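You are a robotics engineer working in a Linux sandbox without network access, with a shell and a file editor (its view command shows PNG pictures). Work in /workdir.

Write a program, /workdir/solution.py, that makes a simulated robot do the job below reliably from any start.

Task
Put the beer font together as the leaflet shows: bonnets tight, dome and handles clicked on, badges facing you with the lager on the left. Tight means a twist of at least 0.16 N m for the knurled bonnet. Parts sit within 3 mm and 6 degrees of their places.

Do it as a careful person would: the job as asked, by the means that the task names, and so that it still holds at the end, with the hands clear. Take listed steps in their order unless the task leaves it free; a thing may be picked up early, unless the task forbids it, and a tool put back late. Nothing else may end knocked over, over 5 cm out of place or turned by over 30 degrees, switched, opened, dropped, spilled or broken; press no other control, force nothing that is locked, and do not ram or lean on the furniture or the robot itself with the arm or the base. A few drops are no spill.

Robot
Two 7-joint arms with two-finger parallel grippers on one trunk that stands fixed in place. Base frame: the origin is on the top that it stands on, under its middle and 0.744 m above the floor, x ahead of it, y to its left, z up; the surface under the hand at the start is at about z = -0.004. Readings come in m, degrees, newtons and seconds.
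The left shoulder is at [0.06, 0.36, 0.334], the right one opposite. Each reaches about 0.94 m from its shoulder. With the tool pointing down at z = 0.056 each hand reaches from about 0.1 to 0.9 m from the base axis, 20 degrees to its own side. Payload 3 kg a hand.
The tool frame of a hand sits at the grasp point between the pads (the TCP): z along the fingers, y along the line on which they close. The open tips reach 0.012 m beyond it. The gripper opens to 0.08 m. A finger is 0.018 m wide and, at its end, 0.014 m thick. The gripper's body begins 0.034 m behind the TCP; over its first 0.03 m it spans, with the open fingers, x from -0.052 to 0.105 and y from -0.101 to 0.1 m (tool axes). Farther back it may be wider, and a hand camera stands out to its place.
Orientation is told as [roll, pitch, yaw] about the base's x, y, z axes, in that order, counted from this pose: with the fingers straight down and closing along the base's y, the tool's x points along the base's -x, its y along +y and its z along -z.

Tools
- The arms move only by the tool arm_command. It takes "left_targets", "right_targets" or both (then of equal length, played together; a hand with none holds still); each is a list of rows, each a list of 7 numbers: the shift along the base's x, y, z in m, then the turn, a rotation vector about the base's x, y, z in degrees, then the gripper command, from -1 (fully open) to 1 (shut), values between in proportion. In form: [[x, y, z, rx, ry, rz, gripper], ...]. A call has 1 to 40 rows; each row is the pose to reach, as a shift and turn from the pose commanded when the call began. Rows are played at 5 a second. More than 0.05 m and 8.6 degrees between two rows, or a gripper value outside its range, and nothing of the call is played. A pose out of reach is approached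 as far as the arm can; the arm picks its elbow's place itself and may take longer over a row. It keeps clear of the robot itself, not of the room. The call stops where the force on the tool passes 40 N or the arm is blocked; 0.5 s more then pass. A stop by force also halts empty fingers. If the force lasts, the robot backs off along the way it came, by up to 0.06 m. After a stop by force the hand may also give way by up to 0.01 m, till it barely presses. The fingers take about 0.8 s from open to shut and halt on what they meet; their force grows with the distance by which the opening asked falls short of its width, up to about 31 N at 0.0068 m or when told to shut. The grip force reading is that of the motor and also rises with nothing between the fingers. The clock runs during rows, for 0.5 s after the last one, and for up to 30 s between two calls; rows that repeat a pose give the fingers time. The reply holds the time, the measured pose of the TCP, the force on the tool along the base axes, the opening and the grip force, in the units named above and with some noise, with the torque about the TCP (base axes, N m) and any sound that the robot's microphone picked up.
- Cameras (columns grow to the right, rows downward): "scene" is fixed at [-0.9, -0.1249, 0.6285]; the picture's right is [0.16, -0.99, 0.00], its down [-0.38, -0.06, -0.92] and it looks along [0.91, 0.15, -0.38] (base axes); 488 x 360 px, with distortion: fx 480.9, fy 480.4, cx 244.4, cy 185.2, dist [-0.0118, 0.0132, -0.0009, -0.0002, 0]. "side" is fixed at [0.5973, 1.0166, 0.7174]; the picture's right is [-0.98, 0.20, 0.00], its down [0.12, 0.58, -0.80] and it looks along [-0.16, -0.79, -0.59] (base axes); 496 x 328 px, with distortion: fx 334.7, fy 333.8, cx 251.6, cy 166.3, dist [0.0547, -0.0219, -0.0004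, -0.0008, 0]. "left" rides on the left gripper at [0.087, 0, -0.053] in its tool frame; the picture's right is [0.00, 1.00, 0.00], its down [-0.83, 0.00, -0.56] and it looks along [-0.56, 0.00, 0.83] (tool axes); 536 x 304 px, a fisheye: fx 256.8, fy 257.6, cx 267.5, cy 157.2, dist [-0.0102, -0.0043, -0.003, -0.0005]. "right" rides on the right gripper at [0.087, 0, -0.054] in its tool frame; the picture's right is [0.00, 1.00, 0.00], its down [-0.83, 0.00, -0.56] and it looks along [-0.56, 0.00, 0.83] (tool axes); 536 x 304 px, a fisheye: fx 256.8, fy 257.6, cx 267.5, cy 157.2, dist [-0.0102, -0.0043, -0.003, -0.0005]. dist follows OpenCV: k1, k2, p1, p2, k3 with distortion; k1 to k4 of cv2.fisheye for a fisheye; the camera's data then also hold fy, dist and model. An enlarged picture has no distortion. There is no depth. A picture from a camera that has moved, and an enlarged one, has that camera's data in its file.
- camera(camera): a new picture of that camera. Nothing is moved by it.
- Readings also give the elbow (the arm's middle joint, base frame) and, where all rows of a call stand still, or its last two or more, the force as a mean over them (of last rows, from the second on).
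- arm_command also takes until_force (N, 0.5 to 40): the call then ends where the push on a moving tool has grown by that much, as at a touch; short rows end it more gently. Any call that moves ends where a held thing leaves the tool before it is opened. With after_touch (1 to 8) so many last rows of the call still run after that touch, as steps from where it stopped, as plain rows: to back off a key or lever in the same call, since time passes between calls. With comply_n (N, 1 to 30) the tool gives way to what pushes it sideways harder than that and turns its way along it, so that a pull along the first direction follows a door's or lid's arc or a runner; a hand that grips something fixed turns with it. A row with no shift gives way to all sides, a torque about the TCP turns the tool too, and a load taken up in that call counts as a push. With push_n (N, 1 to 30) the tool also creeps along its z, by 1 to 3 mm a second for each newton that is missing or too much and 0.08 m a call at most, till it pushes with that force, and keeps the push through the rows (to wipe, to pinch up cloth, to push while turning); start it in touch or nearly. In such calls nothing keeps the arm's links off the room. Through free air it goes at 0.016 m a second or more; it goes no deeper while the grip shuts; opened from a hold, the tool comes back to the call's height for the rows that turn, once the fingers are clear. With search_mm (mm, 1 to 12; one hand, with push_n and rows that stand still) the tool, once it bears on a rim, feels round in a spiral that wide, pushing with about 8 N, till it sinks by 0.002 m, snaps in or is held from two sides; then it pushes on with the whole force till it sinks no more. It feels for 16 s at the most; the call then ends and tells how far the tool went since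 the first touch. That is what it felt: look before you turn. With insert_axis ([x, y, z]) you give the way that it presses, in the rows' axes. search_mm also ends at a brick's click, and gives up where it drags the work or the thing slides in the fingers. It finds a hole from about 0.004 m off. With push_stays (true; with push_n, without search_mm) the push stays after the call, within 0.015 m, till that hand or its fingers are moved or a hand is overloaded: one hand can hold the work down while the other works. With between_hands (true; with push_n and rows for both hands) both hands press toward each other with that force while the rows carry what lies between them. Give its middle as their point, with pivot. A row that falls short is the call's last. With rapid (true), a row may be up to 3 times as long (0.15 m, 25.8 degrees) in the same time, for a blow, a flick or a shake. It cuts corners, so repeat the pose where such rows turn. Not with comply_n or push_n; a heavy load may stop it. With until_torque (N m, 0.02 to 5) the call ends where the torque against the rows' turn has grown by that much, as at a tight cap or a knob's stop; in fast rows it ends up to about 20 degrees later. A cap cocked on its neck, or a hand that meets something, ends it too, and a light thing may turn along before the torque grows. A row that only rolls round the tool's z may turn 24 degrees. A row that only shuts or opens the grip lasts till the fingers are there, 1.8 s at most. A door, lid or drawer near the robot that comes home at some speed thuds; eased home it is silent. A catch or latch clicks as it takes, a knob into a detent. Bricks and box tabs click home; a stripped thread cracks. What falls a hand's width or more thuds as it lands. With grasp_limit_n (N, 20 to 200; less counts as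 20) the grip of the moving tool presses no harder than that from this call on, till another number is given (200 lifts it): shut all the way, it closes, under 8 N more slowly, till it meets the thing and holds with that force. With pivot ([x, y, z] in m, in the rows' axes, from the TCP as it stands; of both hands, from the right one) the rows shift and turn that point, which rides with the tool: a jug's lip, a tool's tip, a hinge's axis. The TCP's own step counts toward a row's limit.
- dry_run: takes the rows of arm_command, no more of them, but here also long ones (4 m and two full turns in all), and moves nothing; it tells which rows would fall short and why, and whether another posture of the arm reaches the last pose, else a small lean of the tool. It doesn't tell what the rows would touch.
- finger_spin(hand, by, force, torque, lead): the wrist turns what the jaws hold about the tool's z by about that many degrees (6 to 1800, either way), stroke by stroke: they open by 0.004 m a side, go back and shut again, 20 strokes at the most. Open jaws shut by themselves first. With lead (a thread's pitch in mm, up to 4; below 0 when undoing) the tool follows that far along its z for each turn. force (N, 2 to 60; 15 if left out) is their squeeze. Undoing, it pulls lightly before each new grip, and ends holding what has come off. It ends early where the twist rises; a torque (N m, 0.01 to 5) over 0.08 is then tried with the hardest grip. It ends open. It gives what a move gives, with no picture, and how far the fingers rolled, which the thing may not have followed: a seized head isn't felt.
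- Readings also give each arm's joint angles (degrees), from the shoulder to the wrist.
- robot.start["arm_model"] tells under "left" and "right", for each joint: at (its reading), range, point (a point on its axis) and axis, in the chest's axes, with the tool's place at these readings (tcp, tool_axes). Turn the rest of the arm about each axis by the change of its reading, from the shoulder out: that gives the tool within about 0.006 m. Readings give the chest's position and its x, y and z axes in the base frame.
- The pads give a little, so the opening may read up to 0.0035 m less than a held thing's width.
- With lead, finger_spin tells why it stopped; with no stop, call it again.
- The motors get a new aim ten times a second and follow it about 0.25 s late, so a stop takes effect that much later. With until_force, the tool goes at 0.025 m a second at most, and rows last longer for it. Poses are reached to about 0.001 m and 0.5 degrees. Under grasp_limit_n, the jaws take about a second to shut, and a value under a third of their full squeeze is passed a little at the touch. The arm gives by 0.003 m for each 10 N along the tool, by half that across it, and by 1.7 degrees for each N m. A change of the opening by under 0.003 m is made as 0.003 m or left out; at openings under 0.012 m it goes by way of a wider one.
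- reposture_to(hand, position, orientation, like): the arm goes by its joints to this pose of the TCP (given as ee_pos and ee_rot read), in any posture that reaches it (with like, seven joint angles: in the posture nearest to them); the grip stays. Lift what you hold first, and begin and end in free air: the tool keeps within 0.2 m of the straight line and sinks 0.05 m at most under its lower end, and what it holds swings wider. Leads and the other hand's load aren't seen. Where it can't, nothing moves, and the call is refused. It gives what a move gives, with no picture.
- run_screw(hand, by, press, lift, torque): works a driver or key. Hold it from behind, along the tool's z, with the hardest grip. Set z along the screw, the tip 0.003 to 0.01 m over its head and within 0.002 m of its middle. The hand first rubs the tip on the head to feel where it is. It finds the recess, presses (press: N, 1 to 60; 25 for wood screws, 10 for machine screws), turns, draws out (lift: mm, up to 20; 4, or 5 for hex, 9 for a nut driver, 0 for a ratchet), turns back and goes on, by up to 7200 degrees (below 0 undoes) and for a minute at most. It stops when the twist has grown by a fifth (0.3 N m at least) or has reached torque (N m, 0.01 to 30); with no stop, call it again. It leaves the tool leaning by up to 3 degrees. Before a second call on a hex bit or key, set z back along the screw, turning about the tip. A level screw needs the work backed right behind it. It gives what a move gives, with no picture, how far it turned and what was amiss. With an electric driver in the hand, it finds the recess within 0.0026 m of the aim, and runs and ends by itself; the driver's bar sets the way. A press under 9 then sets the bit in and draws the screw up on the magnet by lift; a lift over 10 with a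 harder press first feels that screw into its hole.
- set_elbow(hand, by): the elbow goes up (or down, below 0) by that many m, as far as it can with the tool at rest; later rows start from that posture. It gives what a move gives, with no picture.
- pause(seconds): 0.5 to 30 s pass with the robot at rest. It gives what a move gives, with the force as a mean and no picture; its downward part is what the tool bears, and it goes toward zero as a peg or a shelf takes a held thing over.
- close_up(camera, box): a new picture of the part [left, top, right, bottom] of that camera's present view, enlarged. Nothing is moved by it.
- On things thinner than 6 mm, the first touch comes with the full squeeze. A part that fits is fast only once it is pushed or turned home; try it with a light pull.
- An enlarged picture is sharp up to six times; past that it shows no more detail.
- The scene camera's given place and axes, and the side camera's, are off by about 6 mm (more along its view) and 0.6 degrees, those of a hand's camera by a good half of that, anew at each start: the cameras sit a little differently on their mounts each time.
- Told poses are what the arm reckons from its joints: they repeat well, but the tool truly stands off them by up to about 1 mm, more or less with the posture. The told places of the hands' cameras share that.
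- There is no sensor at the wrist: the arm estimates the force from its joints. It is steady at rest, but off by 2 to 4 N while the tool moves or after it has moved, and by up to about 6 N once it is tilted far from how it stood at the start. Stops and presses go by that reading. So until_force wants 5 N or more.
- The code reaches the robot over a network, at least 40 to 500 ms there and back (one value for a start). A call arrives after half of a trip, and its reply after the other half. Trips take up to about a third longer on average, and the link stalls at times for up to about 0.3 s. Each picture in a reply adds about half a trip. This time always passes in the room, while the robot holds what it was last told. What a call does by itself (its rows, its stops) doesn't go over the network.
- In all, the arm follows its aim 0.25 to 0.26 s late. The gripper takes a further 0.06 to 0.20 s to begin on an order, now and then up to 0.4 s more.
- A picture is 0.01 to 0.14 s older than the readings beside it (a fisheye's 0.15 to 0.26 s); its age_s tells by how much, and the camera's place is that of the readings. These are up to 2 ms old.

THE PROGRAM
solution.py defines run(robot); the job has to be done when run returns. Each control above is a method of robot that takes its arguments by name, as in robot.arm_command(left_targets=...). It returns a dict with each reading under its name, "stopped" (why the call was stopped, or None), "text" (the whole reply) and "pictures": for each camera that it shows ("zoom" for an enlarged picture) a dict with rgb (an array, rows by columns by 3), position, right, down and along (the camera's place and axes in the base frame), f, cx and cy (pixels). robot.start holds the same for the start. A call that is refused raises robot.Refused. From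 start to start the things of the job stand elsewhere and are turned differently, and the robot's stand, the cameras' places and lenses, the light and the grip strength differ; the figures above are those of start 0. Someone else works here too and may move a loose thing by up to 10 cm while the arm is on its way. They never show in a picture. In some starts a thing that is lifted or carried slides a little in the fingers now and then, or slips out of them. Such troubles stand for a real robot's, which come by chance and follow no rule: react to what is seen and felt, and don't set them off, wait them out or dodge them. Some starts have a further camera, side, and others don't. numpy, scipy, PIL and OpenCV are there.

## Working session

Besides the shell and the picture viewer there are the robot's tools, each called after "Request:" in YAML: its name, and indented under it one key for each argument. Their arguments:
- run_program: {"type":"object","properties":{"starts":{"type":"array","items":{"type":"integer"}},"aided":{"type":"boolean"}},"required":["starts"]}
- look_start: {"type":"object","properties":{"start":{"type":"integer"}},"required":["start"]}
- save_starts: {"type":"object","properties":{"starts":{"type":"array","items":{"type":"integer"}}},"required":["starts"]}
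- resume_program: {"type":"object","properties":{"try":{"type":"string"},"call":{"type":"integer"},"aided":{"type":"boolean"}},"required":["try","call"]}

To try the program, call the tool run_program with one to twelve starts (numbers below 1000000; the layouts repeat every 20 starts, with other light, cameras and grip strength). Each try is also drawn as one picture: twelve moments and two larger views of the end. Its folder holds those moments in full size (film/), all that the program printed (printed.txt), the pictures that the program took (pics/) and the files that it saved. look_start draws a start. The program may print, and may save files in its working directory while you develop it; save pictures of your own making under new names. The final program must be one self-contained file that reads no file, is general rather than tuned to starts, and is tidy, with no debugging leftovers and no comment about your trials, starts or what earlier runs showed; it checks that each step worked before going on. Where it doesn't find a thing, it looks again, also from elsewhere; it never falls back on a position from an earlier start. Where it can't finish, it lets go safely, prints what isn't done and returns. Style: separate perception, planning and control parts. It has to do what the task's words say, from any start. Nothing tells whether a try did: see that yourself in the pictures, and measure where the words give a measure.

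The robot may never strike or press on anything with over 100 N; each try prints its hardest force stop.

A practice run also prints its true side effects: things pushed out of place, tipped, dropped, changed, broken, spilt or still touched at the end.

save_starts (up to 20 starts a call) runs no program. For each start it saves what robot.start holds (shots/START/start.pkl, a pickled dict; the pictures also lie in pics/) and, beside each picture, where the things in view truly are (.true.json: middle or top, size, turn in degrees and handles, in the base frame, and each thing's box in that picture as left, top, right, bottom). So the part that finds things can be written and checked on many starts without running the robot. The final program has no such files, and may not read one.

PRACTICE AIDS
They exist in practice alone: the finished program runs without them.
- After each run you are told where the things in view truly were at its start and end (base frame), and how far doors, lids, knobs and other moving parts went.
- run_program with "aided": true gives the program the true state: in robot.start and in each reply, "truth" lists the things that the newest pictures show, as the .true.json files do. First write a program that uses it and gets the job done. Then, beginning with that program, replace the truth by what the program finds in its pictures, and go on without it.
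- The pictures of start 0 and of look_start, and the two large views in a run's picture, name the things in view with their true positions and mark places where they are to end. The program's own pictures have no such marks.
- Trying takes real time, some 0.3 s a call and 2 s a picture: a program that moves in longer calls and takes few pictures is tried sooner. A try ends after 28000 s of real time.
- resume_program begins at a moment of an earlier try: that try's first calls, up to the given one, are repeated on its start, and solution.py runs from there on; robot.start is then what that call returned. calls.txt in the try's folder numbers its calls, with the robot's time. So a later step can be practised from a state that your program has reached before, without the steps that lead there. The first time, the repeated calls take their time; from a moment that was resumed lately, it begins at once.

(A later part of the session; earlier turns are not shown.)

```bash
cd /workdir; cat src/i_plan.py
```

```text
class Place(NamedTuple):
    """A pose for a part, the height from which it is lowered, and the side that it comes from."""
    pose: np.ndarray
    height: float = 0.03
    away: np.ndarray = 0.04 * UP


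class Step(NamedTuple):
    """One step of the leaflet: a part and its seat in the font's drawing.

    Above the height of mouth the part is in free air; below that of snag it has found its way in.
    """
    title: str
    kind: str
    seat: tuple
    mouth: float
    snag: float

    def place(self, font):
        depth = (self.mouth - self.seat[2]) * font.scale * MM
        if is_large(self):
            return Place(font.frame(*self.seat), depth + 0.02, font.pose[:3, :3] @ (-0.04, 0, 0.03))
        return Place(font.frame(*self.seat), depth + 0.03)

    def has_entered(self, font, part):
        """Whether a part has found its way into the seat."""
        points = font.drawn(np.array([part.origin, part.ball()[0]]))
        return (length((points - self.seat)[:, :2]).min() < 4 and points[0, 2] < self.snag + 1
                and angle_between(part.axis, UP) < 20)

    def is_home(self, font, part):
        """Whether a part sits as it should.

        A seal need only be in, for the piston seats it. A piston may lean until its bonnet is on.
        """
        seated = part.at(font.frame(*self.seat))
        offset, lean = part.ball()[0] - seated.ball()[0], angle_between(part.axis, UP)
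        if self.kind == "seal":
            return self.has_entered(font, part)
        if self.kind == "piston":
            return length(offset[:2]) < 0.0045 and offset[2] < 0.0022 and lean < 9
        proud = (part.corners() - seated.corners())[:, 2].max()
        return (length(offset[:2]) < 0.003 and proud < (0.0035 if is_large(self) else 0.0022)
                and lean < 4)


class Hold(NamedTuple):
    """The tool's pose on a part, the part's width there, and how much this is to be avoided.

    With a skew, the tool comes that much askew or aside, and its pads move the part as they close.
    """
    grip: np.ndarray
    width: float
    cost: float = 0.0
    skew: np.ndarray = np.eye(4)


class Approach(NamedTuple):
    """Tool poses that lead to a grasp or a place, the posture for the first, and the opening."""
    poses: np.ndarray = None
    posture: np.ndarray = None
    opening: float = 0.0
    cost: float = math.inf


class Plan(NamedTuple):
    """How to take a part. With a stopover, it is to be set down there, not on its seat."""
    part: Thing
    arm: "Arm"
    hold: Hold
    approach: Approach
    stopover: Place = None


FINGER_TIP, WIDEST = 12.0, 0.08
MAKESHIFT = 5.0  # holds that cost this much will do to move a part, but not to fit it


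def from_above(floor, tilt, yaw=0, x=0.0, y=0.0, depth=7.0):
    """A grip on an upright part, with the finger tips reaching down to floor (mm)."""
    angle = math.radians(tilt)
    height = floor + (FINGER_TIP - depth) * math.cos(angle) + PAD_HALF * abs(math.sin(angle))
    return (shift(x * MM, y * MM, height * MM) @ turn("z", yaw) @ turn("y", tilt) @ DOWNWARD
            @ shift(0, 0, -depth * MM))


def from_aside(height, bite, tilt):
    """A grip on a lying part, with the finger tips reaching bite (mm) past its axis."""
    angle = math.radians(tilt)
    back = max(PAD_HALF * (abs(math.sin(angle)) + abs(math.cos(angle))) - bite, 0)
    return (shift(math.copysign(back, tilt) * MM, 0, height * MM) @ turn("y", tilt) @ DOWNWARD
            @ shift(0, 0, -PAD_MIDDLE * MM))


def either_way(*values):
    return sorted({sign * value for value in values for sign in (1, -1)})


def slant(tilt):
    """How much a tilt is to be avoided. One below zero also flattens the camera's view."""
    return tilt if tilt > 0 else -2 * tilt


def sweeping(grip, size, width):
    """Holds for a tight corner: one of the wide open fingers sweeps the part to the middle."""
    for share in either_way(0.5, 1):
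        aside = share * (71 - width * size) / 2
        yield Hold(grip, width + 2 * abs(aside) / size, MAKESHIFT + 3 + abs(share),
                   shift(0, aside * MM, 0))


def tray_holds(size):
    tilts = (0, 8, -8, 15, -15, 30, -30, 45)
    for tilt, way, along in lattice(tilts, (90, -90), either_way(0, 18, 32, 45, 60)):
        yield Hold(from_above(8.5 * size, tilt, way, 43.7 * size, along * size), 2.7,
                   slant(tilt) / 35 + abs(along) / 60)
    for tilt, way in lattice((0, 15, -15, 30, 45), (0, 180)):
        yield Hold(from_above(6 * size, tilt, way, 0, 85.4 * size), 9.3, 1.2 + slant(tilt) / 40)


def grid_holds():
    for tilt, yaw in lattice((0, 10, -10, 18, -18, 28, 40, 50), range(0, 180, 15)):
        yield Hold(from_above(5.5, tilt, yaw), 16, slant(tilt) / 25)


def badge_holds(size):
    tilts = (0, 15, -15, 30, -30, 45, 60)
    for tilt, yaw, along in lattice(tilts, (90, -90), either_way(0, 13)):
        yield Hold(from_above(58 * size - 20, tilt, yaw, 0, along), 8,
                   slant(tilt) / 50 + abs(along) / 20)
    for tilt, yaw in lattice(tilts, (0, 180)):
        yield Hold(from_above(58 * size - 13, tilt, yaw), 52, 1 + slant(tilt) / 50)
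    for tilt, yaw, height in lattice(either_way(*range(45, 136, 15)), (0, 180), (54, 29, 4)):
        yield Hold(turn("z", yaw) @ from_aside(height * size, 4 * size - 1.5, tilt), 52,
                   2 + abs(abs(tilt) - 90) / 60 + MAKESHIFT * (height < 50))
    for tilt, yaw, way in lattice(either_way(90), (0, 180), (90, -90)):
        yield Hold(shift(0, 0, 29 * size * MM) @ turn("z", yaw) @ turn("x", way)
                   @ from_aside(0, 4 * size - 1.5, tilt), 58, MAKESHIFT + 2.5)


def rod_holds(size, top, reach, middle, bite, width):
    """Holds on a piston or a handle, which may stand or lie."""
    for tilt in (0, 15, -15, 30, -30, 45):
        yield Hold(from_above(top * size - reach, tilt), width, slant(tilt) / 25)
    for tilt, along in lattice(either_way(45, 60, 75, 90, 105), either_way(0, 0.15)):
        yield Hold(from_aside((middle + along * top) * size, bite * size, tilt), width,
                   2 + abs(abs(tilt) - 75) / 100 + 4 * abs(along))
    for tilt, skew, along in lattice(either_way(50, 70, 90, 110, 130), either_way(0, 20, 40),
                                     (0.3, 0.5, 0.75)):
        height, angle = along * top * size, math.radians(abs(skew))
        yield Hold(from_aside(height, 4.5, tilt),
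                   (width + 3 + 2 * PAD_HALF * math.sin(angle)) / math.cos(angle),
                   MAKESHIFT + abs(abs(tilt) - 90) / 60 + 2 * angle + abs(along - 0.5),
                   shift(0, 0, height * MM) @ turn("x", skew) @ shift(0, 0, -height * MM))
    for tilt in (-22, 37, 55):
        yield Hold(from_above(top * size - reach, tilt), width, MAKESHIFT)
    for tilt in either_way(55, 90, 115):
        yield from sweeping(from_aside(top * size / 2, 4.5, tilt), size, width + 3)
    endwise = shift(0, 0, top * size * MM / 2) @ turn("x", 90)
    for floor, yaw, aside in lattice((-4, -1, 1), (0, 180), either_way(0, 3, 6)):
        yield Hold(endwise @ from_above(floor, 0, yaw, aside), top,
                   MAKESHIFT + 2.5 + floor / 4 + abs(aside) / 10)


def ring_holds(size, floor, width, top):
    """Holds on a seal, a bonnet or the dome. The last ones serve to right it."""
    for tilt in (0, 10, -10, 20, -20, 30):
        yield Hold(from_above(floor * size, tilt), width, (abs(tilt) + slant(tilt)) / 16)
    for tilt in (-30, 40, 50, 60):
        yield Hold(from_above(floor * size - 2, tilt, depth=PAD_MIDDLE), width,
                   MAKESHIFT + abs(tilt) / 50)
    for tilt in (-30, -25, -20, -10, 0, 15, 25, 35, 45):
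        yield from sweeping(from_above(floor * size, tilt), size, width)
    for height, tilts in ((top * size / 2 + 3.5, either_way(45, 60, 75, 90, 110, 130)),
                          (top * size - 14, (-125, -130, -135, -155, 150, 155, 180))):
        for tilt in tilts:
            yield Hold(from_aside(height, width * size / 2 - 1.5, tilt), width, MAKESHIFT + 1.5)


def holds(part):
    """The ways to hold a part, but for those that its symmetry adds."""
    size = part.scale
    drawn = {"tray": tray_holds(size), "grid": grid_holds(),
             "lager badge": badge_holds(size), "cider badge": badge_holds(size),
             "piston": rod_holds(size, 50, 15, 38, 4.8, 12),
             "handle": rod_holds(size, 72, 24, 44, 8, 24),
             "seal": ring_holds(size, 3.5, SEAL_WIDTH, 9),
             "bonnet": ring_holds(size, 5, 34, 14.7),
             "dome": ring_holds(size, 9.5, 52, 28)}[part.kind]
    body = body_points(0.02)
    return [hold._replace(width=hold.width * size * MM) for hold in drawn
            if part.distance(apply(part.pose @ hold.grip, body)).min() > 0.002]


def present_hold(arm):
    return Hold(inverse(arm.load.pose), arm.width + 0.0015)


def lean_of(part, step=90):
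    """How far a part leans, in whole steps. A badge that leans on its face counts as below zero."""
    lean = step * round(angle_between(part.axis, UP) / step)
    return lean if is_round(part) or part.pose[2, 0] < 0 else -lean


def is_awry(part):
    """Whether a part rests so that it is better righted before it is fitted."""
    return part.axis[2] < (-0.6 if part.kind in ("piston", "handle") else 0.9)


def righting_leans(part):
    """The leans at which to let go of a part that is awry, so that it settles nearer to upright."""
    if is_round(part):
        return (90, 100) if part.axis[2] < -0.6 else (30, 45)
    return (90, -90) if part.axis[2] < -0.6 else (0,)


def on_level(part, lean):
    """A part as it would touch a bare top, over the origin, if it leant by that much."""
    part = part.at(turn("y", lean))
    return part.at(shift(*-part.ball()[0][:2], -part.surface(0.003)[:, 2].min()) @ part.pose)


def tool_poses(part, hold):
    """The tool's poses for a hold, one for each turn that leaves the part as it is."""
    if is_round(part):
        step = 5 if is_lying(part) else 10
    else:
        step = 360 if is_badge(part) else 180
    turns = np.array([turn("z", yaw) for yaw in range(0, 360, step)])
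    return part.pose @ turns @ hold.skew @ hold.grip


def clears_table(part, hold):
    """Whether a hold leaves the hand above a bare top on which the part rests."""
    hand = np.vstack([finger_points(hold.width, 0.1), body_points(0.3)])
    return carried(tool_poses(part, hold), hand)[..., 2].min(1).max() > 0.001


def off_the_feet(part):
    """A small shift that takes a part away from the foot of an arm, if it lies against one."""
    away = ((part.surface(0.005)[:, None] - FEET * MM) * [1, 1, 0]).reshape(-1, 3)
    nearest = away[length(away).argmin()]
    return unit(nearest) * np.clip(0.105 - length(nearest), 0, 0.012)


def way_to_grasp(grasp, part, aside, short):
    """Two poses to look from, the grasp, and two that lead out."""
    far, near, rise, back = (0.046, 0.03, 0.006, 0.03) if short else (0.086, 0.036, 0.035, 0.04)
    lifted = shift(aside + max(rise, 0.02 * is_badge(part)) * UP) @ grasp
    return np.array([grasp @ shift(0, 0, -far), grasp @ shift(0, 0, -near), grasp, lifted,
                     lifted @ shift(0, 0, -back)])


def way_to_place(seated, place, short):
    """Two poses to look from, the one at the place, and two that lead out."""
    above, clear = shift(0, 0, place.height) @ seated, seated @ shift(0, 0, -0.035)
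    away = shift(place.away * (0.2 if short else 1))
    aside = shift(0, 0.03 * (seated[2, 2] > -0.6), 0)  # a level hand's load hides the place
    return np.array([away @ above @ aside, above, seated, clear, away @ clear])


class Planner:
    """Chooses arms, holds and ways that keep clear of the scene."""

    SPARE_OPENINGS = ((0.014, 0), (0.008, 0.5), (0.004, 1.5))

    def __init__(self, scene, arms):
        self.scene, self.arms = scene, arms
        self.failures, self.failed_holds = [], []
        self.berth = Thing("berth", berth_shape(), np.eye(4))

    def obstacles(self, without=None):
        return [*self.scene.things(without), self.berth]

    def space(self, arm, load=None, without=None):
        """The room for an arm. The table lies no higher than a part that is left out of it."""
        others = [other.obstacle() for other in self.arms if other is not arm]
        lowest = without.surface(0.005)[:, 2].min() if without in self.scene.things() else math.inf
        table = np.clip(lowest, self.scene.table - 0.003, self.scene.table)
        return Space(arm.kinematics, self.obstacles(without) + others, table, arm.width, load)

    def shun(self, arm, approach):
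        """Makes approaches like one that has failed less welcome."""
        self.failures.append((arm, approach.poses[2]))

    def holds_on(self, part):
        """The holds on a part, the best first. Those like one that has failed cost more."""
        def doubt(hold):
            return sum(length(difference(failed.grip, hold.grip) * np.repeat([1, 0.03], 3)) < 0.005
                       for kind, failed in self.failed_holds if kind == part.kind)

        return sorted((hold._replace(cost=hold.cost + 0.6 * doubt(hold)) for hold in holds(part)),
                      key=lambda hold: hold.cost)

    def misgivings(self, arm, tools):
        return sum(2.5 * (length(tools[:, :3, 3] - pose[:3, 3]) < 0.03)
                   * np.exp(-((tools - pose)[:, :3, :3] ** 2).sum((1, 2)) / 0.3)
                   for failed, pose in self.failures if failed is arm)

    def approaches(self, arm, part, grips, way, thorough, without):
        """For each hold on a part, the easiest approach that follows the way."""
        best = [Approach()] * len(grips)
        if not grips:
            return best
        tools = np.array([tool_poses(part, hold) for hold in grips])
        widths = np.array([hold.width for hold in grips])
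        space = self.space(arm, without=without)
        owners, turns = np.nonzero((tools[..., 2, 2] < 0.3) & (np.abs(tools[..., 2, 1]) < 0.55))
        tools = tools[owners, turns]
        free = space.gap(carried(tools, body_points(0.03))) > 0.003
        tools, owners = tools[free], owners[free]
        for short, dislike in ((False, 0), (True, 1.2)):
            rows = np.flatnonzero([best[owner].cost > dislike + 1.5 for owner in owners])
            ways = np.reshape([way(tool, short=short) for tool in tools[rows]], (-1, 5, 4, 4))
            openings, costs = self.ease_of_hand(arm, space, ways, widths[owners[rows]], part)
            rows, ways, openings, costs = (values[np.isfinite(costs)]
                                           for values in (rows, ways, openings, costs))
            postures, strain = space.reach(ways, thorough)
            costs += strain + dislike
            for owner, *approach in zip(owners[rows], ways, postures, openings,
                                        costs + costs ** 2 / 5):
                best[owner] = min(best[owner], Approach(*approach), key=lambda one: one.cost)
        return best

    def ease_of_hand(self, arm, space, ways, widths, part):
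        """For each way: the best opening, and a cost for little room and for a blocked view."""
        openings, costs = np.zeros(len(ways)), np.full(len(ways), np.inf)
        for width, (spare, dislike) in itertools.product(set(widths), self.SPARE_OPENINGS):
            rows = np.flatnonzero((widths == width) & (costs > dislike) & (width + spare <= WIDEST))
            found = dislike + space.tightness(ways[rows][:, (2, 1, 3)],
                                              finger_points(width + spare, 0.005), 0.0008, 0.002,
                                              table=False)
            openings[rows[found < costs[rows]]] = width + spare
            costs[rows] = np.minimum(costs[rows], found)
        rows = np.isfinite(costs)
        eyes = (ways[rows, 1] @ arm.camera.mount)[:, :3, 3]
        sight = np.linspace(eyes, part.ball()[0], 24, axis=1)[:, :-5]
        costs[rows] += (space.tightness(ways[rows], body_points(0.014), 0.003, 0.01)
                        + 1.5 * (space.gap(sight, table=False) < 0.002)
                        + self.misgivings(arm, ways[rows, 2]))
        return openings, costs

    def to_grasp(self, arm, part, grips, thorough=False, pose=None):
        there = part if pose is None else part.at(pose)
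        way = functools.partial(way_to_grasp, part=there, aside=off_the_feet(there))
        return self.approaches(arm, there, grips, way, thorough, part)

    def to_place(self, arm, part, grips, place, thorough=False):
        return self.approaches(arm, part.at(place.pose), grips,
                               functools.partial(way_to_place, place=place), thorough, part)

    def to_fit(self, parts, place, thorough):
        """The cost and plan of the easiest way to take one of the parts straight to a place."""
        lowest, plan = math.inf, None
        every = [hold for hold in self.holds_on(parts[0]) if hold.cost < MAKESHIFT]
        for first, last in ((0, 1), (1, 6), (6, 36), (36, None)):
            for arm, part in itertools.product(self.arms, parts):
                grips = [hold for hold in every[first:last] if hold.cost + 0.3 < lowest]
                pairs = [(hold, grasp) for hold, grasp
                         in zip(grips, self.to_grasp(arm, part, grips, thorough))
                         if hold.cost + grasp.cost < lowest]
                seats = self.to_place(arm, part, [hold for hold, _ in pairs], place, thorough)
                for (hold, grasp), seat in zip(pairs, seats):
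                    cost = hold.cost + grasp.cost + seat.cost + 0.4 * arm.parked
                    if cost < lowest:
                        lowest, plan = cost, Plan(part, arm, hold, grasp)
        return lowest, plan

    def to_regrasp(self, part):
        """The easiest plan to take hold of a part where it sits, from above if that can be."""
        every, plan = [hold for hold in self.holds_on(part) if hold.cost < MAKESHIFT], None
        for grips, thorough in ((every[:12], False), (every, True)):
            plans = [Plan(part, arm, hold, approach) for arm in self.arms
                     for hold, approach in zip(grips, self.to_grasp(arm, part, grips, thorough))]
            plan = min(plans, key=lambda plan: (3 * plan.hold.cost + plan.approach.cost
                                                + 0.4 * plan.arm.parked))
            if plan.approach.cost < math.inf:
                break
        return plan

    def free_spots(self, part, lean, seat):
        """Poses for the part on the open table, the roomiest and nearest first."""
        scene, level, found, chosen = self.scene, on_level(part, lean), [], []
        obstacles = [*self.obstacles(part), part.at(seat.pose)]
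        spots = scene.within(lattice(np.arange(0.1, 0.66, 0.03), span(0.54, 0.03), [scene.table]))
        for yaw in range(0, 360 if lean else 1 if is_round(level) else 180, 30):
            turned = level.at(turn("z", yaw) @ level.pose)
            points = (spots[:, None] + turned.surface(0.03)).reshape(-1, 3)
            room = np.min([other.distance(points).reshape(len(spots), -1).min(1)
                           for other in obstacles], 0)
            costs = 0.02 / np.clip(room, 0.001, 0.08) + length(spots - part.origin)
            found += [(costs[index], shift(spots[index]) @ turned.pose)
                      for index in np.flatnonzero(room > 0.018)]
        for _, pose in sorted(found, key=lambda pair: pair[0]):
            if all(length(difference(pose, other) * np.repeat([1, 0.1], 3)) > 0.08
                   for other in chosen):
                chosen.append(pose)
                yield pose

    def best_holds(self, part, grips, find):
        """For each arm, its few best holds, each with its cost and approach."""
        return {arm: sorted(((hold.cost + approach.cost, hold, approach) for hold, approach
                             in zip(grips, find(arm, part, grips, thorough=True))
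                             if approach.cost < math.inf), key=lambda entry: entry[0])[:3]
                for arm in self.arms}

    def level_holds(self, part, *leans):
        """The holds that clear a bare top on which the part leans in each of these ways."""
        levels = [on_level(part, lean) for lean in leans]
        return [hold for hold in self.holds_on(part)
                if all(clears_table(level, hold) for level in levels)]

    def is_hemmed_in(self, part, fittings):
        """Whether no hand could well get at a part once these fittings are on the font."""
        later = Planner(copy.copy(self.scene), self.arms)
        later.scene.loose = [part, *fittings]
        grips = self.level_holds(part, lean_of(part))
        return all(approach.cost > 10 for some in (grips[:6], grips) for arm in self.arms
                   for approach in later.to_grasp(arm, part, some, thorough=some is grips))

    def cost_onward(self, part, pose, sequels):
        """The least cost of taking a part from a pose, given each arm's holds and their costs."""
        costs = [math.inf]
        for arm, entries in sequels.items():
            grasps = self.to_grasp(arm, part, [entry[1] for entry in entries], pose=pose)
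            costs += [entry[0] + grasp.cost for entry, grasp in zip(entries, grasps)]
        return min(costs)

    def to_move(self, part, lean, seat, sequels=None):
        """The cost and plan of the easiest way to set a part down elsewhere, leaning so much.

        With sequels, one of those holds has to be possible there.
        """
        takes = self.best_holds(part, self.level_holds(part, lean), self.to_grasp)
        lowest, plan, usable = math.inf, None, 0
        for pose in itertools.islice(self.free_spots(part, lean, seat), 60 * any(takes.values())):
            onward = self.cost_onward(part, pose, sequels) if sequels else MAKESHIFT
            for arm, entries in takes.items():
                entries = [entry for entry in entries if entry[0] + onward < lowest]
                downs = self.to_place(arm, part, [Hold(*e[1][:2]) for e in entries], Place(pose))
                for (cost, hold, grasp), down in zip(entries, downs):
                    if cost + down.cost + onward < lowest - 0.2:
                        lowest = cost + down.cost + onward
                        plan = Plan(part, arm, hold, grasp, Place(pose))
            usable += plan is not None
            if usable > 10:
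                break
        return lowest + 1.5, plan

    def shifts(self, part, seat):
        """Moves that let a part be fitted next, that right it, or that let it be righted next."""
        lean = lean_of(part)
        grips = [hold for hold in self.level_holds(part, lean) if hold.cost < MAKESHIFT]
        seats = self.best_holds(part, grips, functools.partial(self.to_place, place=seat))
        yield self.to_move(part, lean, seat, seats)
        if is_awry(part):
            for righted in righting_leans(part):
                yield self.to_move(part, righted, seat)
            entries = [(hold.cost, hold) for hold in self.level_holds(part, lean, righted)[:8]]
            yield self.to_move(part, lean, seat, dict.fromkeys(self.arms, entries))

    def to_shift(self, part, seat):
        """The cost and plan of the easiest way to set a part down where it can be taken well."""
        return next((move for move in self.shifts(part, seat) if move[1]), (math.inf, None))

    def choose(self, parts, step):
        """The plan for the next move toward a step, or None."""
        seat = step.place(self.scene.font)
        cost, plan = self.to_fit(parts, seat, False)
        if cost > 4:
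            cost, plan = self.to_fit(parts, seat, True)
        for part in parts:
            if cost > 5.5:
                cost, plan = min((cost, plan), self.to_shift(part, seat), key=lambda pair: pair[0])
        return plan

    def adjusted(self, plan, seen):
        """A plan's approach, moved to where its part is now seen; None if that won't do."""
        approach, tools = plan.approach, tool_poses(seen, plan.hold)
        steps = np.array([difference(approach.poses[2], tool) for tool in tools])
        changes = length(steps * np.repeat([1, 0.03], 3))
        ways = tools[:, None] @ inverse(approach.poses[2]) @ approach.poses
        near = np.flatnonzero(changes < 0.02)
        space = self.space(plan.arm, without=seen)
        openings, costs = self.ease_of_hand(plan.arm, space, ways[near],
                                            np.full(len(near), plan.hold.width), seen)
        costs += 100 * changes[near] + space.follow(ways[near][:, 1:],
                                                    np.tile(plan.arm.posture, (len(near), 1)))[1]
        if np.isfinite(costs).any():
            return approach._replace(poses=ways[near[costs.argmin()]],
                                     opening=openings[costs.argmin()])
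        return approach._replace(poses=ways[changes.argmin()]) if changes.min() < 0.003 else None

    def to_release(self, arm, place, thorough=True):
        """The approach for an arm's load to a place; if there is no room, to just above that."""
        for rise in (0, 0.002, 0.005):
            raised = place._replace(pose=shift(rise * UP) @ place.pose)
            approach = self.to_place(arm, arm.load, [present_hold(arm)], raised, thorough)[0]
            if approach.cost < math.inf:
                break
        return approach

    def allows(self, arm, poses):
        """Whether an arm, as it stands, can go through these poses with its hand's body clear."""
        space, way = self.space(arm), np.array([poses])
        return (space.tightness(way, body_points(0.014), 0.001, 0)
                + space.follow(way, arm.posture[None])[1])[0] < math.inf

    def to_set_down(self, arm, wanted, seat):
        """The place and approach for an arm's load: the wanted place, or else any that is free."""
        part = arm.load.at(wanted.pose)
        others = map(Place, itertools.islice(self.free_spots(part, lean_of(part, 30), seat), 60))
        for place in itertools.chain([wanted], others):
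            approach = self.to_release(arm, place, place is wanted)
            if approach.cost < math.inf:
                break
        return place, approach

    def to_view(self, arm, target, distance, direction=UP):
        """A posture from which the arm's camera sees a point from about that direction."""
        slants = [(0, 0), *lattice((15, 30, 45), range(0, 360, 45))]
        poses, dislikes = [], []
        for (slant, bearing), yaw, pitch in itertools.product(slants, range(0, 360, 30), (0, 25)):
            outward = (turn("z", bearing) @ turn("y", slant))[:3, 2]
            pose = turn("z", yaw) @ turn("y", pitch) @ DOWNWARD
            camera = pose @ arm.camera.mount
            off_axis = angle_between(-outward, camera[:3, :3] @ (0, -0.15, 1))
            if off_axis < 14:
                poses.append(shift(target + distance * outward - camera[:3, 3]) @ pose)
                dislikes.append(angle_between(outward, direction) / 20 + off_axis / 40)
        space, poses = self.space(arm), np.array(poses)
        free = space.tool_gap(poses) > 0.02
        postures, costs = space.reach(poses[free, None])
        costs += np.array(dislikes)[free]
        return postures[costs.argmin()] if np.isfinite(costs).any() else None

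    def to_survey(self, arm):
        """Postures from which the arm's camera overlooks its half of the table."""
        sign, poses = SIDES[arm.side], []
        for x, y, yaw in ((0.38, 0.48, 10), (0.5, 0.22, -15), (0.36, 0.04, -50), (0.17, 0.12, -65)):
            pose = turn("z", yaw * sign) @ turn("y", 25) @ DOWNWARD
            poses.append(shift((x, y * sign, 0.53) - (pose @ arm.camera.mount)[:3, 3]) @ pose)
        postures, costs = self.space(arm).reach(np.array(poses)[:, None])
        return postures[np.isfinite(costs)]


class UnknownScene:
    """Stands in for the scene until it has been seen: nothing on the table is this tall."""

    table = 0.29

    @staticmethod
    def things(without=None):
        return [Thing("stand", stand_shape(), np.eye(4))]
```

```bash
cd /workdir; cat src/d_view.py src/e_fit.py
```

```text
# ======================================================================================
# Perception
# ======================================================================================

def sample(image, pixels):
    """The image's values at the pixels, which may be an array of any shape."""
    flat = np.ascontiguousarray(pixels, np.float32).reshape(-1, 2)
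    padded = np.resize(flat, (len(flat) // 1024 + 1, 1024, 2))
    values = cv2.remap(image, padded, None, cv2.INTER_LINEAR, borderMode=cv2.BORDER_REPLICATE)
    values = values.reshape(-1, *image.shape[2:])[:len(flat)]
    return values.reshape(*pixels.shape[:-1], *image.shape[2:])


class View:
    """An enlarged picture, which is free of distortion, with the pose of its camera.

    To save memory, its levels and fields are kept as whole numbers, in so many steps to the unit.
    """

    LEVEL_STEPS, FIELD_STEPS, FIELD_ZERO = 16, 80, 128

    def __init__(self, picture, camera, tool, opening):
        self.rgb = picture["rgb"]
        self.focal = picture["f"]
        self.centre = np.array([picture["cx"], picture["cy"]])
        self.told = shift(picture["position"])
        axes = np.column_stack([picture["right"], picture["down"], picture["along"]])
        self.told[:3, :3] = Rotation.from_matrix(axes).as_matrix()
        self.camera, self.tool, self.opening = camera, tool, opening
        self.hand = [Thing("hand", finger_shape(opening) + HAND_BODY[:1], tool)]
        self.levels, self.fields = [], {}
        self.smooth = cv2.blur(self.rgb, (3, 3))
        self.light = np.clip(np.percentile(self.smooth[::4, ::4, 0], 70), 110, 190)
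        self.clear = np.ones(self.rgb.shape[:2], np.uint8)

    @property
    def pose(self):
        return self.told @ self.camera.correction

    @property
    def eye(self):
        return self.pose[:3, 3]

    def project(self, points):
        pose = self.pose
        local = (points - pose[:3, 3]) @ pose[:3, :3]
        return self.centre + self.focal * local[..., :2] / np.maximum(local[..., 2:], 1e-4)

    def rays(self, pixels):
        flat = (np.asarray(pixels, float) - self.centre) / self.focal
        return np.concatenate([flat, np.ones_like(flat[..., :1])], -1) @ self.pose[:3, :3].T

    def contains(self, pixels, border=3):
        size = np.array(self.rgb.shape[1::-1])
        return ((pixels >= border) & (pixels <= size - 1 - border)).all(-1)

    def shows(self, middle, radius):
        return self.contains(self.project(middle), -radius / self.pixel_size(middle))

    def cover(self, things):
        """Leaves out the parts of the picture that these things fill."""
        for thing in things:
            for solid in thing.solids:
                points = thing.point(apply(solid.pose, solid.surface(25)))
                points = points[apply(inverse(self.pose), points)[:, 2] > 0.02]
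                if len(points):
                    hull = cv2.convexHull(self.project(points).astype(np.int32))
                    cv2.fillConvexPoly(self.clear, hull, 0)
        self.fields.clear()

    def cover_edges(self, things):
        """Leaves out the edges of these things, so that they do not pass for those of others."""
        for thing in things:
            points = self.outline(thing, 0.003)[0]
            for point, pixel in zip(points, self.project(points).round().astype(int)):
                cv2.circle(self.clear, pixel, round(0.0025 / self.pixel_size(point)), 0, -1)
        self.fields.clear()

    def seen(self, pixels):
        return (sample(self.clear, pixels) > 0) & self.contains(pixels)

    def pixel_size(self, point):
        return max(apply(inverse(self.pose), point)[2], 0.03) / self.focal

    def normals(self, points, along):
        """The unit normals, in the picture, of edges through the points."""
        step = unit(self.project(points + along * 1e-4) - self.project(points))
        return np.stack([-step[:, 1], step[:, 0]], 1)

    def level(self, index):
        """The picture halved so many times, its dark tones stretched and its colours deepened."""
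        if not self.levels:
            tones = 26 * np.sqrt(self.rgb.astype(np.float32) + 20)
            hues = cv2.GaussianBlur(tones - tones.mean(2, keepdims=True), (0, 0), 1.0)
            deepened = cv2.GaussianBlur(tones, (0, 0), 0.7) + 2 * hues
            self.levels.append((self.LEVEL_STEPS * deepened).astype(np.int16))
        while len(self.levels) <= index:
            self.levels.append(cv2.pyrDown(self.levels[-1]))
        return self.levels[index]

    def colours(self, points):
        """The colours of those points that are seen, and which these are."""
        pixels = self.project(points)
        seen = self.seen(pixels)
        return 5.0 + sample(self.smooth, pixels[seen]), seen

    def tinted(self, points, colour):
        """For each point: whether it has a colour in that range, and whether it is seen at all."""
        colours, seen = self.colours(points)
        red, green, blue = (colours / self.camera.cast).T
        found = np.stack([np.log(red / green), np.log(green / blue),
                          np.maximum(red, green) / self.light], 1)
        result = np.array([seen, seen], float)
        low, high = np.transpose(colour)
        result[0, seen] = ((found > low) & (found < high)).all(1)
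        return result

    def shade(self, points):
        """For each point: the logarithm of its brightness, if it is seen, and whether it is."""
        pixels = self.project(points)
        seen = self.seen(pixels)
        brightness = (5.0 + sample(self.smooth, pixels).mean(-1)) / self.light
        return np.array([seen * np.log(brightness), seen])

    def field(self, index):
        """For each pixel of a level: the doubled direction of its edge, and whether it counts."""
        if index not in self.fields:
            level = self.level(index).astype(np.float32) / self.LEVEL_STEPS
            dx = cv2.Scharr(level, cv2.CV_32F, 1, 0, scale=1 / 32)
            dy = cv2.Scharr(level, cv2.CV_32F, 0, 1, scale=1 / 32)
            xx, yy, xy = (dx * dx).sum(2), (dy * dy).sum(2), (dx * dy).sum(2)
            energy = xx + yy
            floor = (2 * np.median(energy) + 0.5 * cv2.GaussianBlur(energy, (0, 0), 3)
                     + (level.mean(2) / 85) ** 3)
            gain = 0.8 / (energy + floor) + 0.5 / (energy + floor + 1500)
            edges = np.dstack([(xx - yy) * gain, 2 * xy * gain])
            edges -= 0.7 * cv2.GaussianBlur(edges, (0, 0), 8)  # wood grain runs one way all over
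            counts = np.pad(self.clear[::2 ** index, ::2 ** index][1:-1, 1:-1], 1)[..., None]
            steps = self.FIELD_ZERO + self.FIELD_STEPS * np.dstack([edges * counts, counts])
            self.fields[index] = np.clip(steps.round(), 0, 255).astype(np.uint8)
        return self.fields[index]

    def agreement(self, points, along, offsets, tolerance):
        """For each offset: how much of the edges the picture bears out, and how much it shows."""
        index = int(np.clip(math.log2(tolerance / self.pixel_size(points.mean(0))) + 0.5, 0, 5))
        nx, ny = self.normals(points, along).T
        weight = length(np.cross(along, unit(points - self.eye)))
        wanted = (np.stack([nx * nx - ny * ny, 2 * nx * ny, 1 + 0 * nx]) * weight).T
        local = (apply(inverse(self.pose), points).T.astype(np.float32)[:, None]
                 + (offsets @ self.pose[:3, :3]).T.astype(np.float32)[:, :, None])
        focal, cx, cy = np.float32([self.focal, *self.centre]) / 2 ** index
        gain = focal / np.maximum(local[2], 1e-3)
        found = cv2.remap(self.field(index), local[0] * gain + cx, local[1] * gain + cy,
                          cv2.INTER_LINEAR, borderValue=(self.FIELD_ZERO,) * 3)
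        found = found.reshape(len(offsets), -1).astype(np.float32) - self.FIELD_ZERO
        weights = np.float32([wanted * (1, 1, 0), wanted * (0, 0, 1)]).reshape(2, -1)
        return np.einsum("sv,ov->so", weights, found) / self.FIELD_STEPS

    def snap(self, points, along, reach):
        """Finds the picture's edge near each point: its pixel, its normal and a weight."""
        reach = max(reach / self.pixel_size(points.mean(0)), 2.0)
        index = int(np.clip(math.log2(reach / 5), 0, 4))
        stride = 2 ** index
        steps = span(reach / stride + 2, 1.0)
        pixels, normals = self.project(points), self.normals(points, along)
        across = pixels[:, None] / stride + steps[:, None] * normals[:, None]
        sideways = span(2, 1.0)[:, None, None, None] * (normals[:, None, ::-1] * [1, -1])
        colours = sample(self.level(index), across + sideways).mean(0) / self.LEVEL_STEPS
        slope = length(colours[:, 2:] - colours[:, :-2]) / 2
        before, here, after = slope[:, :-2], slope[:, 1:-1], slope[:, 2:]
        nearness = np.exp(-(steps[2:-2] * stride / reach) ** 2)
        merit = np.where((here >= before) & (here > after), here / (here + 15) * nearness, 0)
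        pick = np.arange(len(points)), merit.argmax(1)
        before, here, after = before[pick], here[pick], after[pick]
        fine = np.clip(0.5 * (after - before) / np.maximum(2 * here - before - after, 1e-6), -1, 1)
        found = pixels + ((steps[2:-2][pick[1]] + fine) * stride)[:, None] * normals
        weight = (merit[pick] > 0) * here ** 2 / (here ** 2 + 36) * self.seen(found)
        return found, normals, weight

    def edge_planes(self, points, along, reach):
        """The planes through the eye and the edges found near the points, with weights."""
        found, normals, weight = self.snap(points, along, reach)
        planes = np.cross(self.rays(found), self.rays(found + normals[:, ::-1] * [1, -1]))
        return unit(planes), weight

    def outline(self, thing, spacing, others=()):
        points, along = thing.outline(self.eye, spacing, [*others, *self.hand])
        inside = self.contains(self.project(points))
        return points[inside], along[inside]


def match(thing, views, offsets, tolerance, others=(), samples=400):
    """From 0 to 1, how well the views show the thing's edges, for each offset from its place."""
    middle, radius = thing.ball()
    sums, most = np.zeros((2, len(offsets))), 1
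    for view in views:
        rows = np.flatnonzero(view.contains(view.project(middle + offsets),
                                            -0.4 * radius / view.pixel_size(middle)))
        if not len(rows):
            continue
        points, along = thing.outline(view.eye, max(1.3 * tolerance, radius / 16),
                                      [*others, *view.hand])
        if len(points):
            some = np.linspace(0, len(points) - 1, min(samples, len(points))).astype(int)
            for part in np.array_split(rows, len(rows) * (len(some) + 8) // 100000 + 1):
                sums[:, part] += view.agreement(points[some], along[some], offsets[part], tolerance)
            most = max(most, len(some))
    return sums[0] / (sums[1] + 0.2 * most)


def grade(thing, views, tolerance, others=()):
    """From 0 to 1, how well the views show the thing's edges. Its worst side counts for more."""
    middle, radius = thing.ball()
    sums, most = np.zeros((2, 4)), 60
    for view in views:
        if not view.shows(middle, 0.4 * radius):
            continue
        points, along = thing.outline(view.eye, radius / 20, [*others, *view.hand])
        outward = np.cross(along, points - view.eye)
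        outward *= np.sign((outward * (points - middle)).sum(1))[:, None]
        across = np.cross(unit(middle - view.eye), thing.pose[:3, 1])
        bearings = np.arctan2(outward @ across, outward @ thing.pose[:3, 1])
        sides = np.round(bearings * 2 / math.pi) % 4
        for side in np.unique(sides):
            sums[:, int(side)] += view.agreement(points[sides == side], along[sides == side],
                                                 np.zeros((1, 3)), tolerance)[:, 0]
        most = max(most, len(points))
    overall = sums[0].sum() / (sums[1].sum() + most * min(0.05 * len(views), 0.5))
    return 0.6 * overall + 0.4 * ((sums[0] + 4 * overall) / (sums[1] + 4)).min()


def grades(thing, views, others=()):
    """The thing's grades in close views, from the finest tolerance to a coarse one."""
    finest = 0.0003 + 0.003 * thing.ball()[1]
    return np.array([grade(thing, views, finest * times, others) for times in (1, 2, 4)])


def best_match(guesses, views, offsets, tolerance, others=(), toll=0.0):
    """The guess, shifted by one of the offsets, that the views bear out best.

    The toll is taken off the score for each metre of the shift.
    """
    scores = np.array([match(guess, views, offsets, tolerance, others) for guess in guesses])
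    guess, offset = np.unravel_index((scores - toll * length(offsets)).argmax(), scores.shape)
    return guesses[guess].at(shift(offsets[offset]) @ guesses[guess].pose)


def freedom(millimetres, degrees=0, percent=0.0, axes=DOWNWARD):
    """How far a thing may be from its guess: along and about the axes of a pose, and in size."""
    spread = np.diag([*np.broadcast_to(millimetres, 3) * MM,
                      *np.radians(np.broadcast_to(degrees, 3)), percent / 100])
    return block_diag(axes[:3, :3], axes[:3, :3], 1) @ spread


def edge_errors(thing, view, reach, others):
    """How far the thing's edges lie from those in a view.

    Returns the errors, their weights, the size of a pixel, and how the errors change with the
    thing's pose and size (7 columns) and with the camera's pose on its mount (6 columns).
    """
    points, along = view.outline(thing, thing.ball()[1] / 36, others)
    if len(points) < 4:
        return None
    planes, weight = view.edge_planes(points, along, reach)
    lever, ray, axes = points - thing.origin, points - view.eye, view.pose[:3, :3]
    return ((ray * planes).sum(1), weight, np.full(len(ray), view.pixel_size(points.mean(0))),
            np.column_stack([planes, np.cross(lever, planes), (lever * planes).sum(1)]),
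            -np.hstack([planes @ axes, np.cross(ray, planes) @ axes]))


def robust_step(errors, weight, pixel, effect, reach, state):
    """The step that best removes the errors, for unknowns that should each stay within 1 of 0."""
    step = np.zeros(len(state))
    for share in (1, 0.7, 0.5, 0.35, 0.25, 0.25):
        spread = np.maximum(share * reach, 0.6 * pixel)
        trust = 0.2 * weight / (spread * (1 + ((errors + effect @ step) / spread) ** 2)) ** 2
        step = np.linalg.solve(effect.T @ (effect * trust[:, None]) + np.eye(len(state)),
                               -effect.T @ (errors * trust) - state)
    return step


def fit(thing, views, spread, reaches, others=()):
    """The thing with its edges drawn onto those of the views, over shrinking reaches (mm)."""
    views = [view for view in views if view.shows(*thing.ball())]
    state, scale = np.zeros(7), thing.scale
    for reach in np.array(reaches) * MM:
        terms = [edge_errors(thing, view, reach, others) for view in views]
        if not any(terms):
            break
        errors, weight, pixel, effect, _ = map(np.concatenate, zip(*filter(None, terms)))
        step = robust_step(errors, weight, pixel, effect @ spread, reach, state)
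        state += step
        thing = thing.at(nudged(thing.pose, spread @ step), scale * (1 + spread[6] @ state))
    return thing


def pads_in(view):
    return Thing("pads", [pad_edges(view.opening, side) for side in (1, -1)], view.tool)


def finger_colours(view, side, depths, offsets):
    """The colours on a finger's flank, so far (mm) behind its pad's face, for each offset."""
    flank = lattice([PAD_HALF], side * (view.opening / MM / 2 + np.array(depths)), range(-4, 8))
    return 5.0 + sample(view.smooth, view.project(apply(view.tool, flank * MM) + offsets[:, None]))


def pad_match(view, side, offsets):
    """For each offset, how well a view shows the edges of a dark pad on a white finger."""
    white, dark = (finger_colours(view, side, depths, offsets) for depths in ((10, 12), (3, 8)))
    pad = Thing("pad", [pad_edges(view.opening, side)], view.tool)
    return match(pad, [view], offsets, 0.0008) + 0.3 * np.log(white / dark).mean((1, 2))


def centre_camera(camera, views):
    """Sets a camera's place on its mount by a view of each of its fingers."""
    pads, axes, fingers = pads_in(views[0]), views[0].told[:3, :3], list(zip(views, (1, -1)))
    offsets = lattice(span(0.012, 0.0008), span(0.012, 0.0008), span(0.018, 0.0015)) @ axes.T
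    offset = offsets[np.min([pad_match(*finger, offsets) for finger in fingers], 0).argmax()]
    seen = fit(pads.at(shift(offset) @ pads.pose), views, freedom(3), (1, 0.5))
    camera.correction = shift((pads.origin - seen.origin) @ axes)


def balance(camera, views, greys):
    """Sets a camera's colour cast by points that are known to be grey."""
    colours = np.vstack([view.colours(greys)[0] for view in views if view.camera is camera])
    if len(colours):
        cast = np.median(colours / colours.sum(1, keepdims=True), 0)
        camera.cast = cast / cast.max()


def calibrate(font, font_views, pad_views, reaches):
    """Fits the font's pose and size together with the cameras' poses on their mounts."""
    cameras = list(dict.fromkeys(view.camera for view in font_views))
    spread = block_diag(freedom(20, (0, 0, 10), 10), *[freedom(3, 0.5)[:6, :6]] * len(cameras))
    state = np.zeros(len(spread))
    for reach in np.array(reaches) * MM:
        terms = []
        for view in font_views + pad_views:
            of_font = view in font_views
            found = (edge_errors(font, view, reach, ()) if of_font
                     else edge_errors(pads_in(view), view, 0.0006, ()))
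            if found:
                effect = [found[3] * of_font] + [found[4] * (c is view.camera) for c in cameras]
                terms.append((found[0], found[1] * (1 if of_font else 5), found[2],
                              np.hstack(effect) @ spread))
        step = robust_step(*map(np.concatenate, zip(*terms)), reach, state)
        state += step
        step = spread @ step
        font = font.at(nudged(font.pose, step), font.scale * (1 + step[6]))
        for camera, change in zip(cameras, step[7:].reshape(-1, 6)):
            camera.correction = camera.correction @ nudged(np.eye(4), change)
    return font
```

```bash
cd /workdir; cat src/n_scout.py; cat dev/rl.py; ls dev; ls runs/*/fits.pkl | wc -l; cat runs/066_start171/pics/861_zoom.json | head -c 900; nproc
```

```text
class Scout:
    """Takes the cameras round to find out where things are."""

    LIKELY, POSSIBLE = 0.32, 0.2

    def __init__(self, rig):
        self.rig, self.planner = rig, rig.planner

    def survey(self):
        views = []
        for arm in self.rig.nearest_first():
            for posture in self.planner.to_survey(arm):
                with contextlib.suppress(Setback):
                    self.rig.go(arm, posture)
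                    views += arm.camera.overview()
        return views

    def look_at(self, arm, middles, radius, direction):
        """Views of balls in the room, from about that direction; none if the arm can't."""
        posture = self.planner.to_view(arm, np.mean(middles, 0), 0.34, direction)
        with contextlib.suppress(Setback):
            if posture is not None:
                self.rig.go(arm, posture)
                return [arm.camera.view_of(middle, radius) for middle in middles]
        return []

    def get_bearings(self):
        """Finds the font and what stands around it, and calibrates the cameras on the way."""
        rig, pad_views = self.rig, []
        for arm in sorted(rig.arms, key=lambda arm: -arm.pose[1, 3] * SIDES[arm.side]):
            rig.park(arm)
            views = arm.camera.views_of_pads()
            centre_camera(arm.camera, views)
            pad_views += views
        views = self.survey()
        for view in views:
            view.cover(rig.scene.things())
        font = find_font(views)
        font = calibrate(font, [view for view in views if view.shows(*font.ball())], pad_views,
                         (10, 8, 6, 4, 2.5, 1.5, 1.5))
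        self.planner.scene = Scene(font, views)
        for arm in rig.nearest_first():
            balance(arm.camera, views, rig.scene.greys())
            views += self.look_at(arm, font.point(lattice((-115, -5), (-55, 55), [0])), 0.085,
                                  font.pose[:3, :3] @ (-0.35, 0.6 * SIDES[arm.side], 1))
        rig.scene.mask(views)
        return views

    def take_stock(self, names):
        """Gets its bearings and finds the named parts, from afar or else from near."""
        views = self.get_bearings()
        scene = self.rig.scene
        for name in sorted(set(names), key=list(KINDS).index):
            found = scene.seek(name, views, names.count(name), scene.spots(KINDS[name].grain))
            scene.loose += [thing for score, thing in found if score > self.POSSIBLE]
        scene.ground += [thing.origin for thing in scene.loose]
        for name in names:
            if sum(part.kind == name for part in scene.loose) < names.count(name):
                self.find(name)

    def read(self, badge):
        """A standing badge, turned as its print is seen to be from the side that it should face."""
        middle, radius = badge.ball()
        for arm in self.rig.nearest_first():
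            views = self.look_at(arm, [middle], radius, UP - badge.pose[:3, 0])
            if views and unit(middle - views[0].eye) @ badge.pose[:3, 0] > 0.4:
                return as_printed(badge, views)
        return badge

    def seek_around(self, name, place, radius=0.14):
        """Looks closely at the table around a place, from two sides."""
        scene, views = self.rig.scene, []
        place = np.array([*place[:2], scene.table])
        middles = place + lattice((-0.5, 0.5), (-0.5, 0.5), [0]) * radius
        outward = unit((place - scene.font.origin) * [1, 1, 0])
        for lean in (-0.35, 0.35):
            direction = UP + 0.2 * outward + lean * np.cross(UP, outward)
            arms = sorted(self.rig.arms,
                          key=lambda arm: 0.3 * arm.parked - place[1] * SIDES[arm.side])
            views += (self.look_at(arms[0], middles, 0.7 * radius, direction)
                      or self.look_at(arms[1], middles, 0.7 * radius, direction))
        scene.mask(views)
        return scene.seek(name, views, 1, scene.spots(KINDS[name].grain, place, radius), True)

    def seek_all_over(self, name):
        scene, views = self.rig.scene, self.survey()
        scene.mask(views)
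        return scene.seek(name, views, 1, scene.spots(KINDS[name].grain), True)

    def find_below(self, part):
        """Looks for a part on the table, below where it last was. Says whether it is there."""
        found = [thing for score, thing in self.seek_around(part.kind, part.ball()[0])
                 if score > self.LIKELY]
        self.rig.scene.loose += found
        return bool(found)

    def find(self, name, last_place=None):
        """Looks for a part: where it last was, then all over from afar, then closely."""
        scene, found = self.rig.scene, []
        centre = scene.font.origin if last_place is None else last_place
        places = sorted(lattice((0.07, 0.3, 0.53), span(0.46, 0.23), [0]),
                        key=lambda place: length(place - centre))
        searches = [functools.partial(self.seek_around, name, place) for place in [centre, *places]]
        searches.insert(1, functools.partial(self.seek_all_over, name))
        for index, search in enumerate(searches):
            found = sorted(found + search(), key=lambda pair: -pair[0])
            if found and found[0][0] > max(self.LIKELY - 0.04 * index, self.POSSIBLE):
                break
        scene.loose += [thing for score, thing in found[:1] if score > self.POSSIBLE]



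"loads views and scenes saved by a run"
from lib import *
import vw,functools
@functools.lru_cache(None)
def allviews(run): return vw.views(run)
def rundir(run): return sorted(glob.glob(f'/workdir/runs/{run}*'))[-1]
def mk(run,p):
    c=Cam();c.correction=p['corr'];c.cast=p['cast'];v=unpack(dict(p,jpg=allviews(run)[p['n']]['jpg']),c);v.hand=p['more'];v.n=p['n'];return v
def fresh(*things):
    for t in things:
        if t.kind in KINDS: t.solids=KINDS[t.kind].solids
        if t.kind=='font': t.solids=font_shape()
        if t.kind=='stand': t.solids=stand_shape()
        if t.kind=='beyond': t.solids=beyond_shape()
        if t.kind=='rack': t.solids=rack_shape()
def seekdata(run,name):
    allviews(run);P,S=pickle.load(open(f'{rundir(run)}/{name}.pkl','rb'));fresh(*S.things());V=[mk(run,p) for p in P];S.mask(V);return V,S
def fits(run):
    allviews(run);f=open(f'{rundir(run)}/fits.pkl','rb')
    while True:
        try: k,who,g,th,P,oth=pickle.load(f)
        except EOFError: return
        fresh(g,th,*oth);yield k,who,g,th,P,oth
def colours(v,pts):
    px=v.project(pts);r,g,b=((5.0+sample(v.smooth,px))/v.camera.cast).T
    return np.stack([np.log(r/g),np.log(g/b),np.maximum(r,g)/v.light],1)[v.seen(px)>.9]
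class FakeRobot:
    def __init__(s,start): s.start=start
def state(run,n):
    import __main__,lib
    for k in dir(lib):
        if not hasattr(__main__,k): setattr(__main__,k,getattr(lib,k))
    scene,arms,title,start=pickle.load(open(f'{rundir(run)}/state{n}.pkl','rb'));fresh(*scene.things())
    job=Job(FakeRobot(start));job.rig.planner.scene=scene
    for a,x in zip(job.rig.arms,arms): a.camera.correction,a.camera.cast,a.parked,a.opening,a.load=x
    return job
def zoom(v,th,p,r,size=330,others=()):
    m=th.point(*p);c=v.project(m);k=size/(2*r/v.pixel_size(m));M=np.array([[k,0,size/2-k*c[0]],[0,k,size/2-k*c[1]]])
    im=cv2.warpAffine((255*(v.rgb[...,::-1]/255.)**0.8).astype(np.uint8),M,(size,size),flags=cv2.INTER_CUBIC)
    P,_=v.outline(th,r/10,others)
    for u,w in (v.project(P)-c)*k+size/2: cv2.circle(im,(int(u*16),int(w*16)),12,(0,255,0),-1,cv2.LINE_AA,4)
    return im[::-1,::-1]
def truth(run,n=60):
    "truth at the last call up to n, merged"
    T=None
    for l in open(f'{rundir(run)}/truth.txt'):
        k,r=l.split(' ',1)
        if int(k)>n and T: break
        r=eval(r)
        if T is None or len(r)>=len(T)-3: T=r
    return T
def first_state(run): return min(int(f.split('state')[-1][:-4]) for f in glob.glob(f'{rundir(run)}/state*.pkl'))
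@functools.lru_cache(None)
def truths(run):
    return [(int(l.split(' ',1)[0]),l.split(' ',1)[1]) for l in open(f'{rundir(run)}/truth.txt')]
def true_at(run,n,kind,near):
    for k,r in sorted(truths(run),key=lambda x:(abs(x[0]-n)))[:6]:
        c=[x for x in eval(r) if kind in x['name']]
        if c: return min(c,key=lambda x:length(x['centre']-near))
def centre(t): return t.point(t.drawn(t.corners()).min(0)/2+t.drawn(t.corners()).max(0)/2)
RUNS=sorted(f.split('/')[-2] for f in glob.glob('/workdir/runs/*/fits.pkl') if glob.glob(f.replace('fits.pkl','truth.txt')) and glob.glob(f.replace('fits.pkl','views.pkl')))
def cases(kind=None,who=None,runs=None):
    for run in runs or RUNS:
        try:
            for k,w,g,th,P,oth in fits(run):
                if (kind is None or g.kind in kind) and (who is None or w in who):
                    yield run,k,w,g,th,[mk(run,p) for p in P],oth,true_at(run,P[-1]['n'],g.kind,centre(th))
        except (KeyError,AttributeError,TypeError) as e: print('skip',run,repr(e))
        allviews.cache_clear()
def at_truth(t,x):
    "upright thing moved to its true place"
    p=turn('z',x['yaw']+90*(t.kind in('tray','grid')));t=t.at(p);return t.at(shift(x['centre']-centre(t))@p)
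Q026_start13.pkl
Q026_start14.pkl
Q026_start15.pkl
Q029_start16.pkl
Q029_start18.pkl
Q030_start17.pkl
Q030_start19.pkl
Q030_start21.pkl
Q033_start20.pkl
Q033_start22.pkl
Q033_start23.pkl
Q033_start24.pkl
Q035_start25.pkl
Q035_start28.pkl
Q035_start29.pkl
Q035_start31.pkl
S0.pkl
S1.pkl
S11.pkl
S13.pkl
S14.pkl
S15.pkl
S16.pkl
S17.pkl
S18.pkl
S19.pkl
S2.pkl
S3.pkl
S4.pkl
S5.pkl
S8.pkl
S9.pkl
base.py
build.sh
cal0.pkl
cal1.pkl
cal10.pkl
cal2.pkl
cal3.pkl
cal4.pkl
cal5.pkl
cal6.pkl
cal7.pkl
cal8.pkl
cal9.pkl
col.pkl
cv.py
d1.pkl
d2.pkl
dbg.py
e.sh
e1.py
e2.py
e3.py
e4.py
e5.py
ed.py
env.sh
ev.sh
final_066.py
good_044.py
good_047.py
good_053.py
good_055.py
lay.py
lg.sh
lib.py
m1.pkl
m1.py
m2.pkl
m2.py
m3.py
m4.py
m5.py
map.py
map2.py
mc.py
mcv.py
mont.py
o0.txt
o1.txt
p51.pkl
res.sh
rl.py
sc0.pkl
sc1.pkl
sc10.pkl
sc2.pkl
sc3.pkl
sc4.pkl
sc5.pkl
sc6.pkl
sc7.pkl
sc8.pkl
sc9.pkl
sealstat.py
src_044
src_047
src_053
src_055
st.py
t1.py
t10.py
t11.py
t12.py
t13.py
t14.py
t15.py
t16.py
t17.py
t18.py
t19.py
t2.py
t20.pkl
t20.py
t20b.py
t21.py
t22.pkl
t22.py
t23.py
t24.py
t25.py
t26.py
t27.py
t28.py
t3.py
t30.py
t31.py
t32.py
t33.py
t34.py
t35.py
t36.py
t37.py
t38.py
t39.py
t4.py
t40.py
t41.py
t42.py
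t43.py
t44.py
t45.py
t46.py
t47.py
t48.py
t49.py
t5.py
t50.py
t51.py
t52.py
t53.py
t54.py
t55.py
t56.py
t57.py
t58.py
t6.py
t60.py
t61.py
t62.py
t63.py
t64.py
t65.py
t66.py
t67.pkl
t67.py
t68.py
t7.py
t70.py
t71.py
t72.py
t73.py
t74.py
t8.py
t80.py
t81.py
t82.py
t83.py
t84.py
t85.py
t86.py
t87.py
t88.py
t89.py
t9.py
t90.py
tab.py
tm.py
tr.py
vw.py
why.py
x1.py
x2.py
x3.py
x4.py
x5.py
x6.py
xb.py
179
{"position": [0.2745, 0.0357, 0.3644], "right": [0.0726, -0.9974, 0.0002], "down": [-0.7614, -0.0555, -0.6461], "along": [0.6443, 0.0468, -0.7633], "f": 612.3, "cx": 256.2, "cy": 144.1, "age_s": 0.219}2
```

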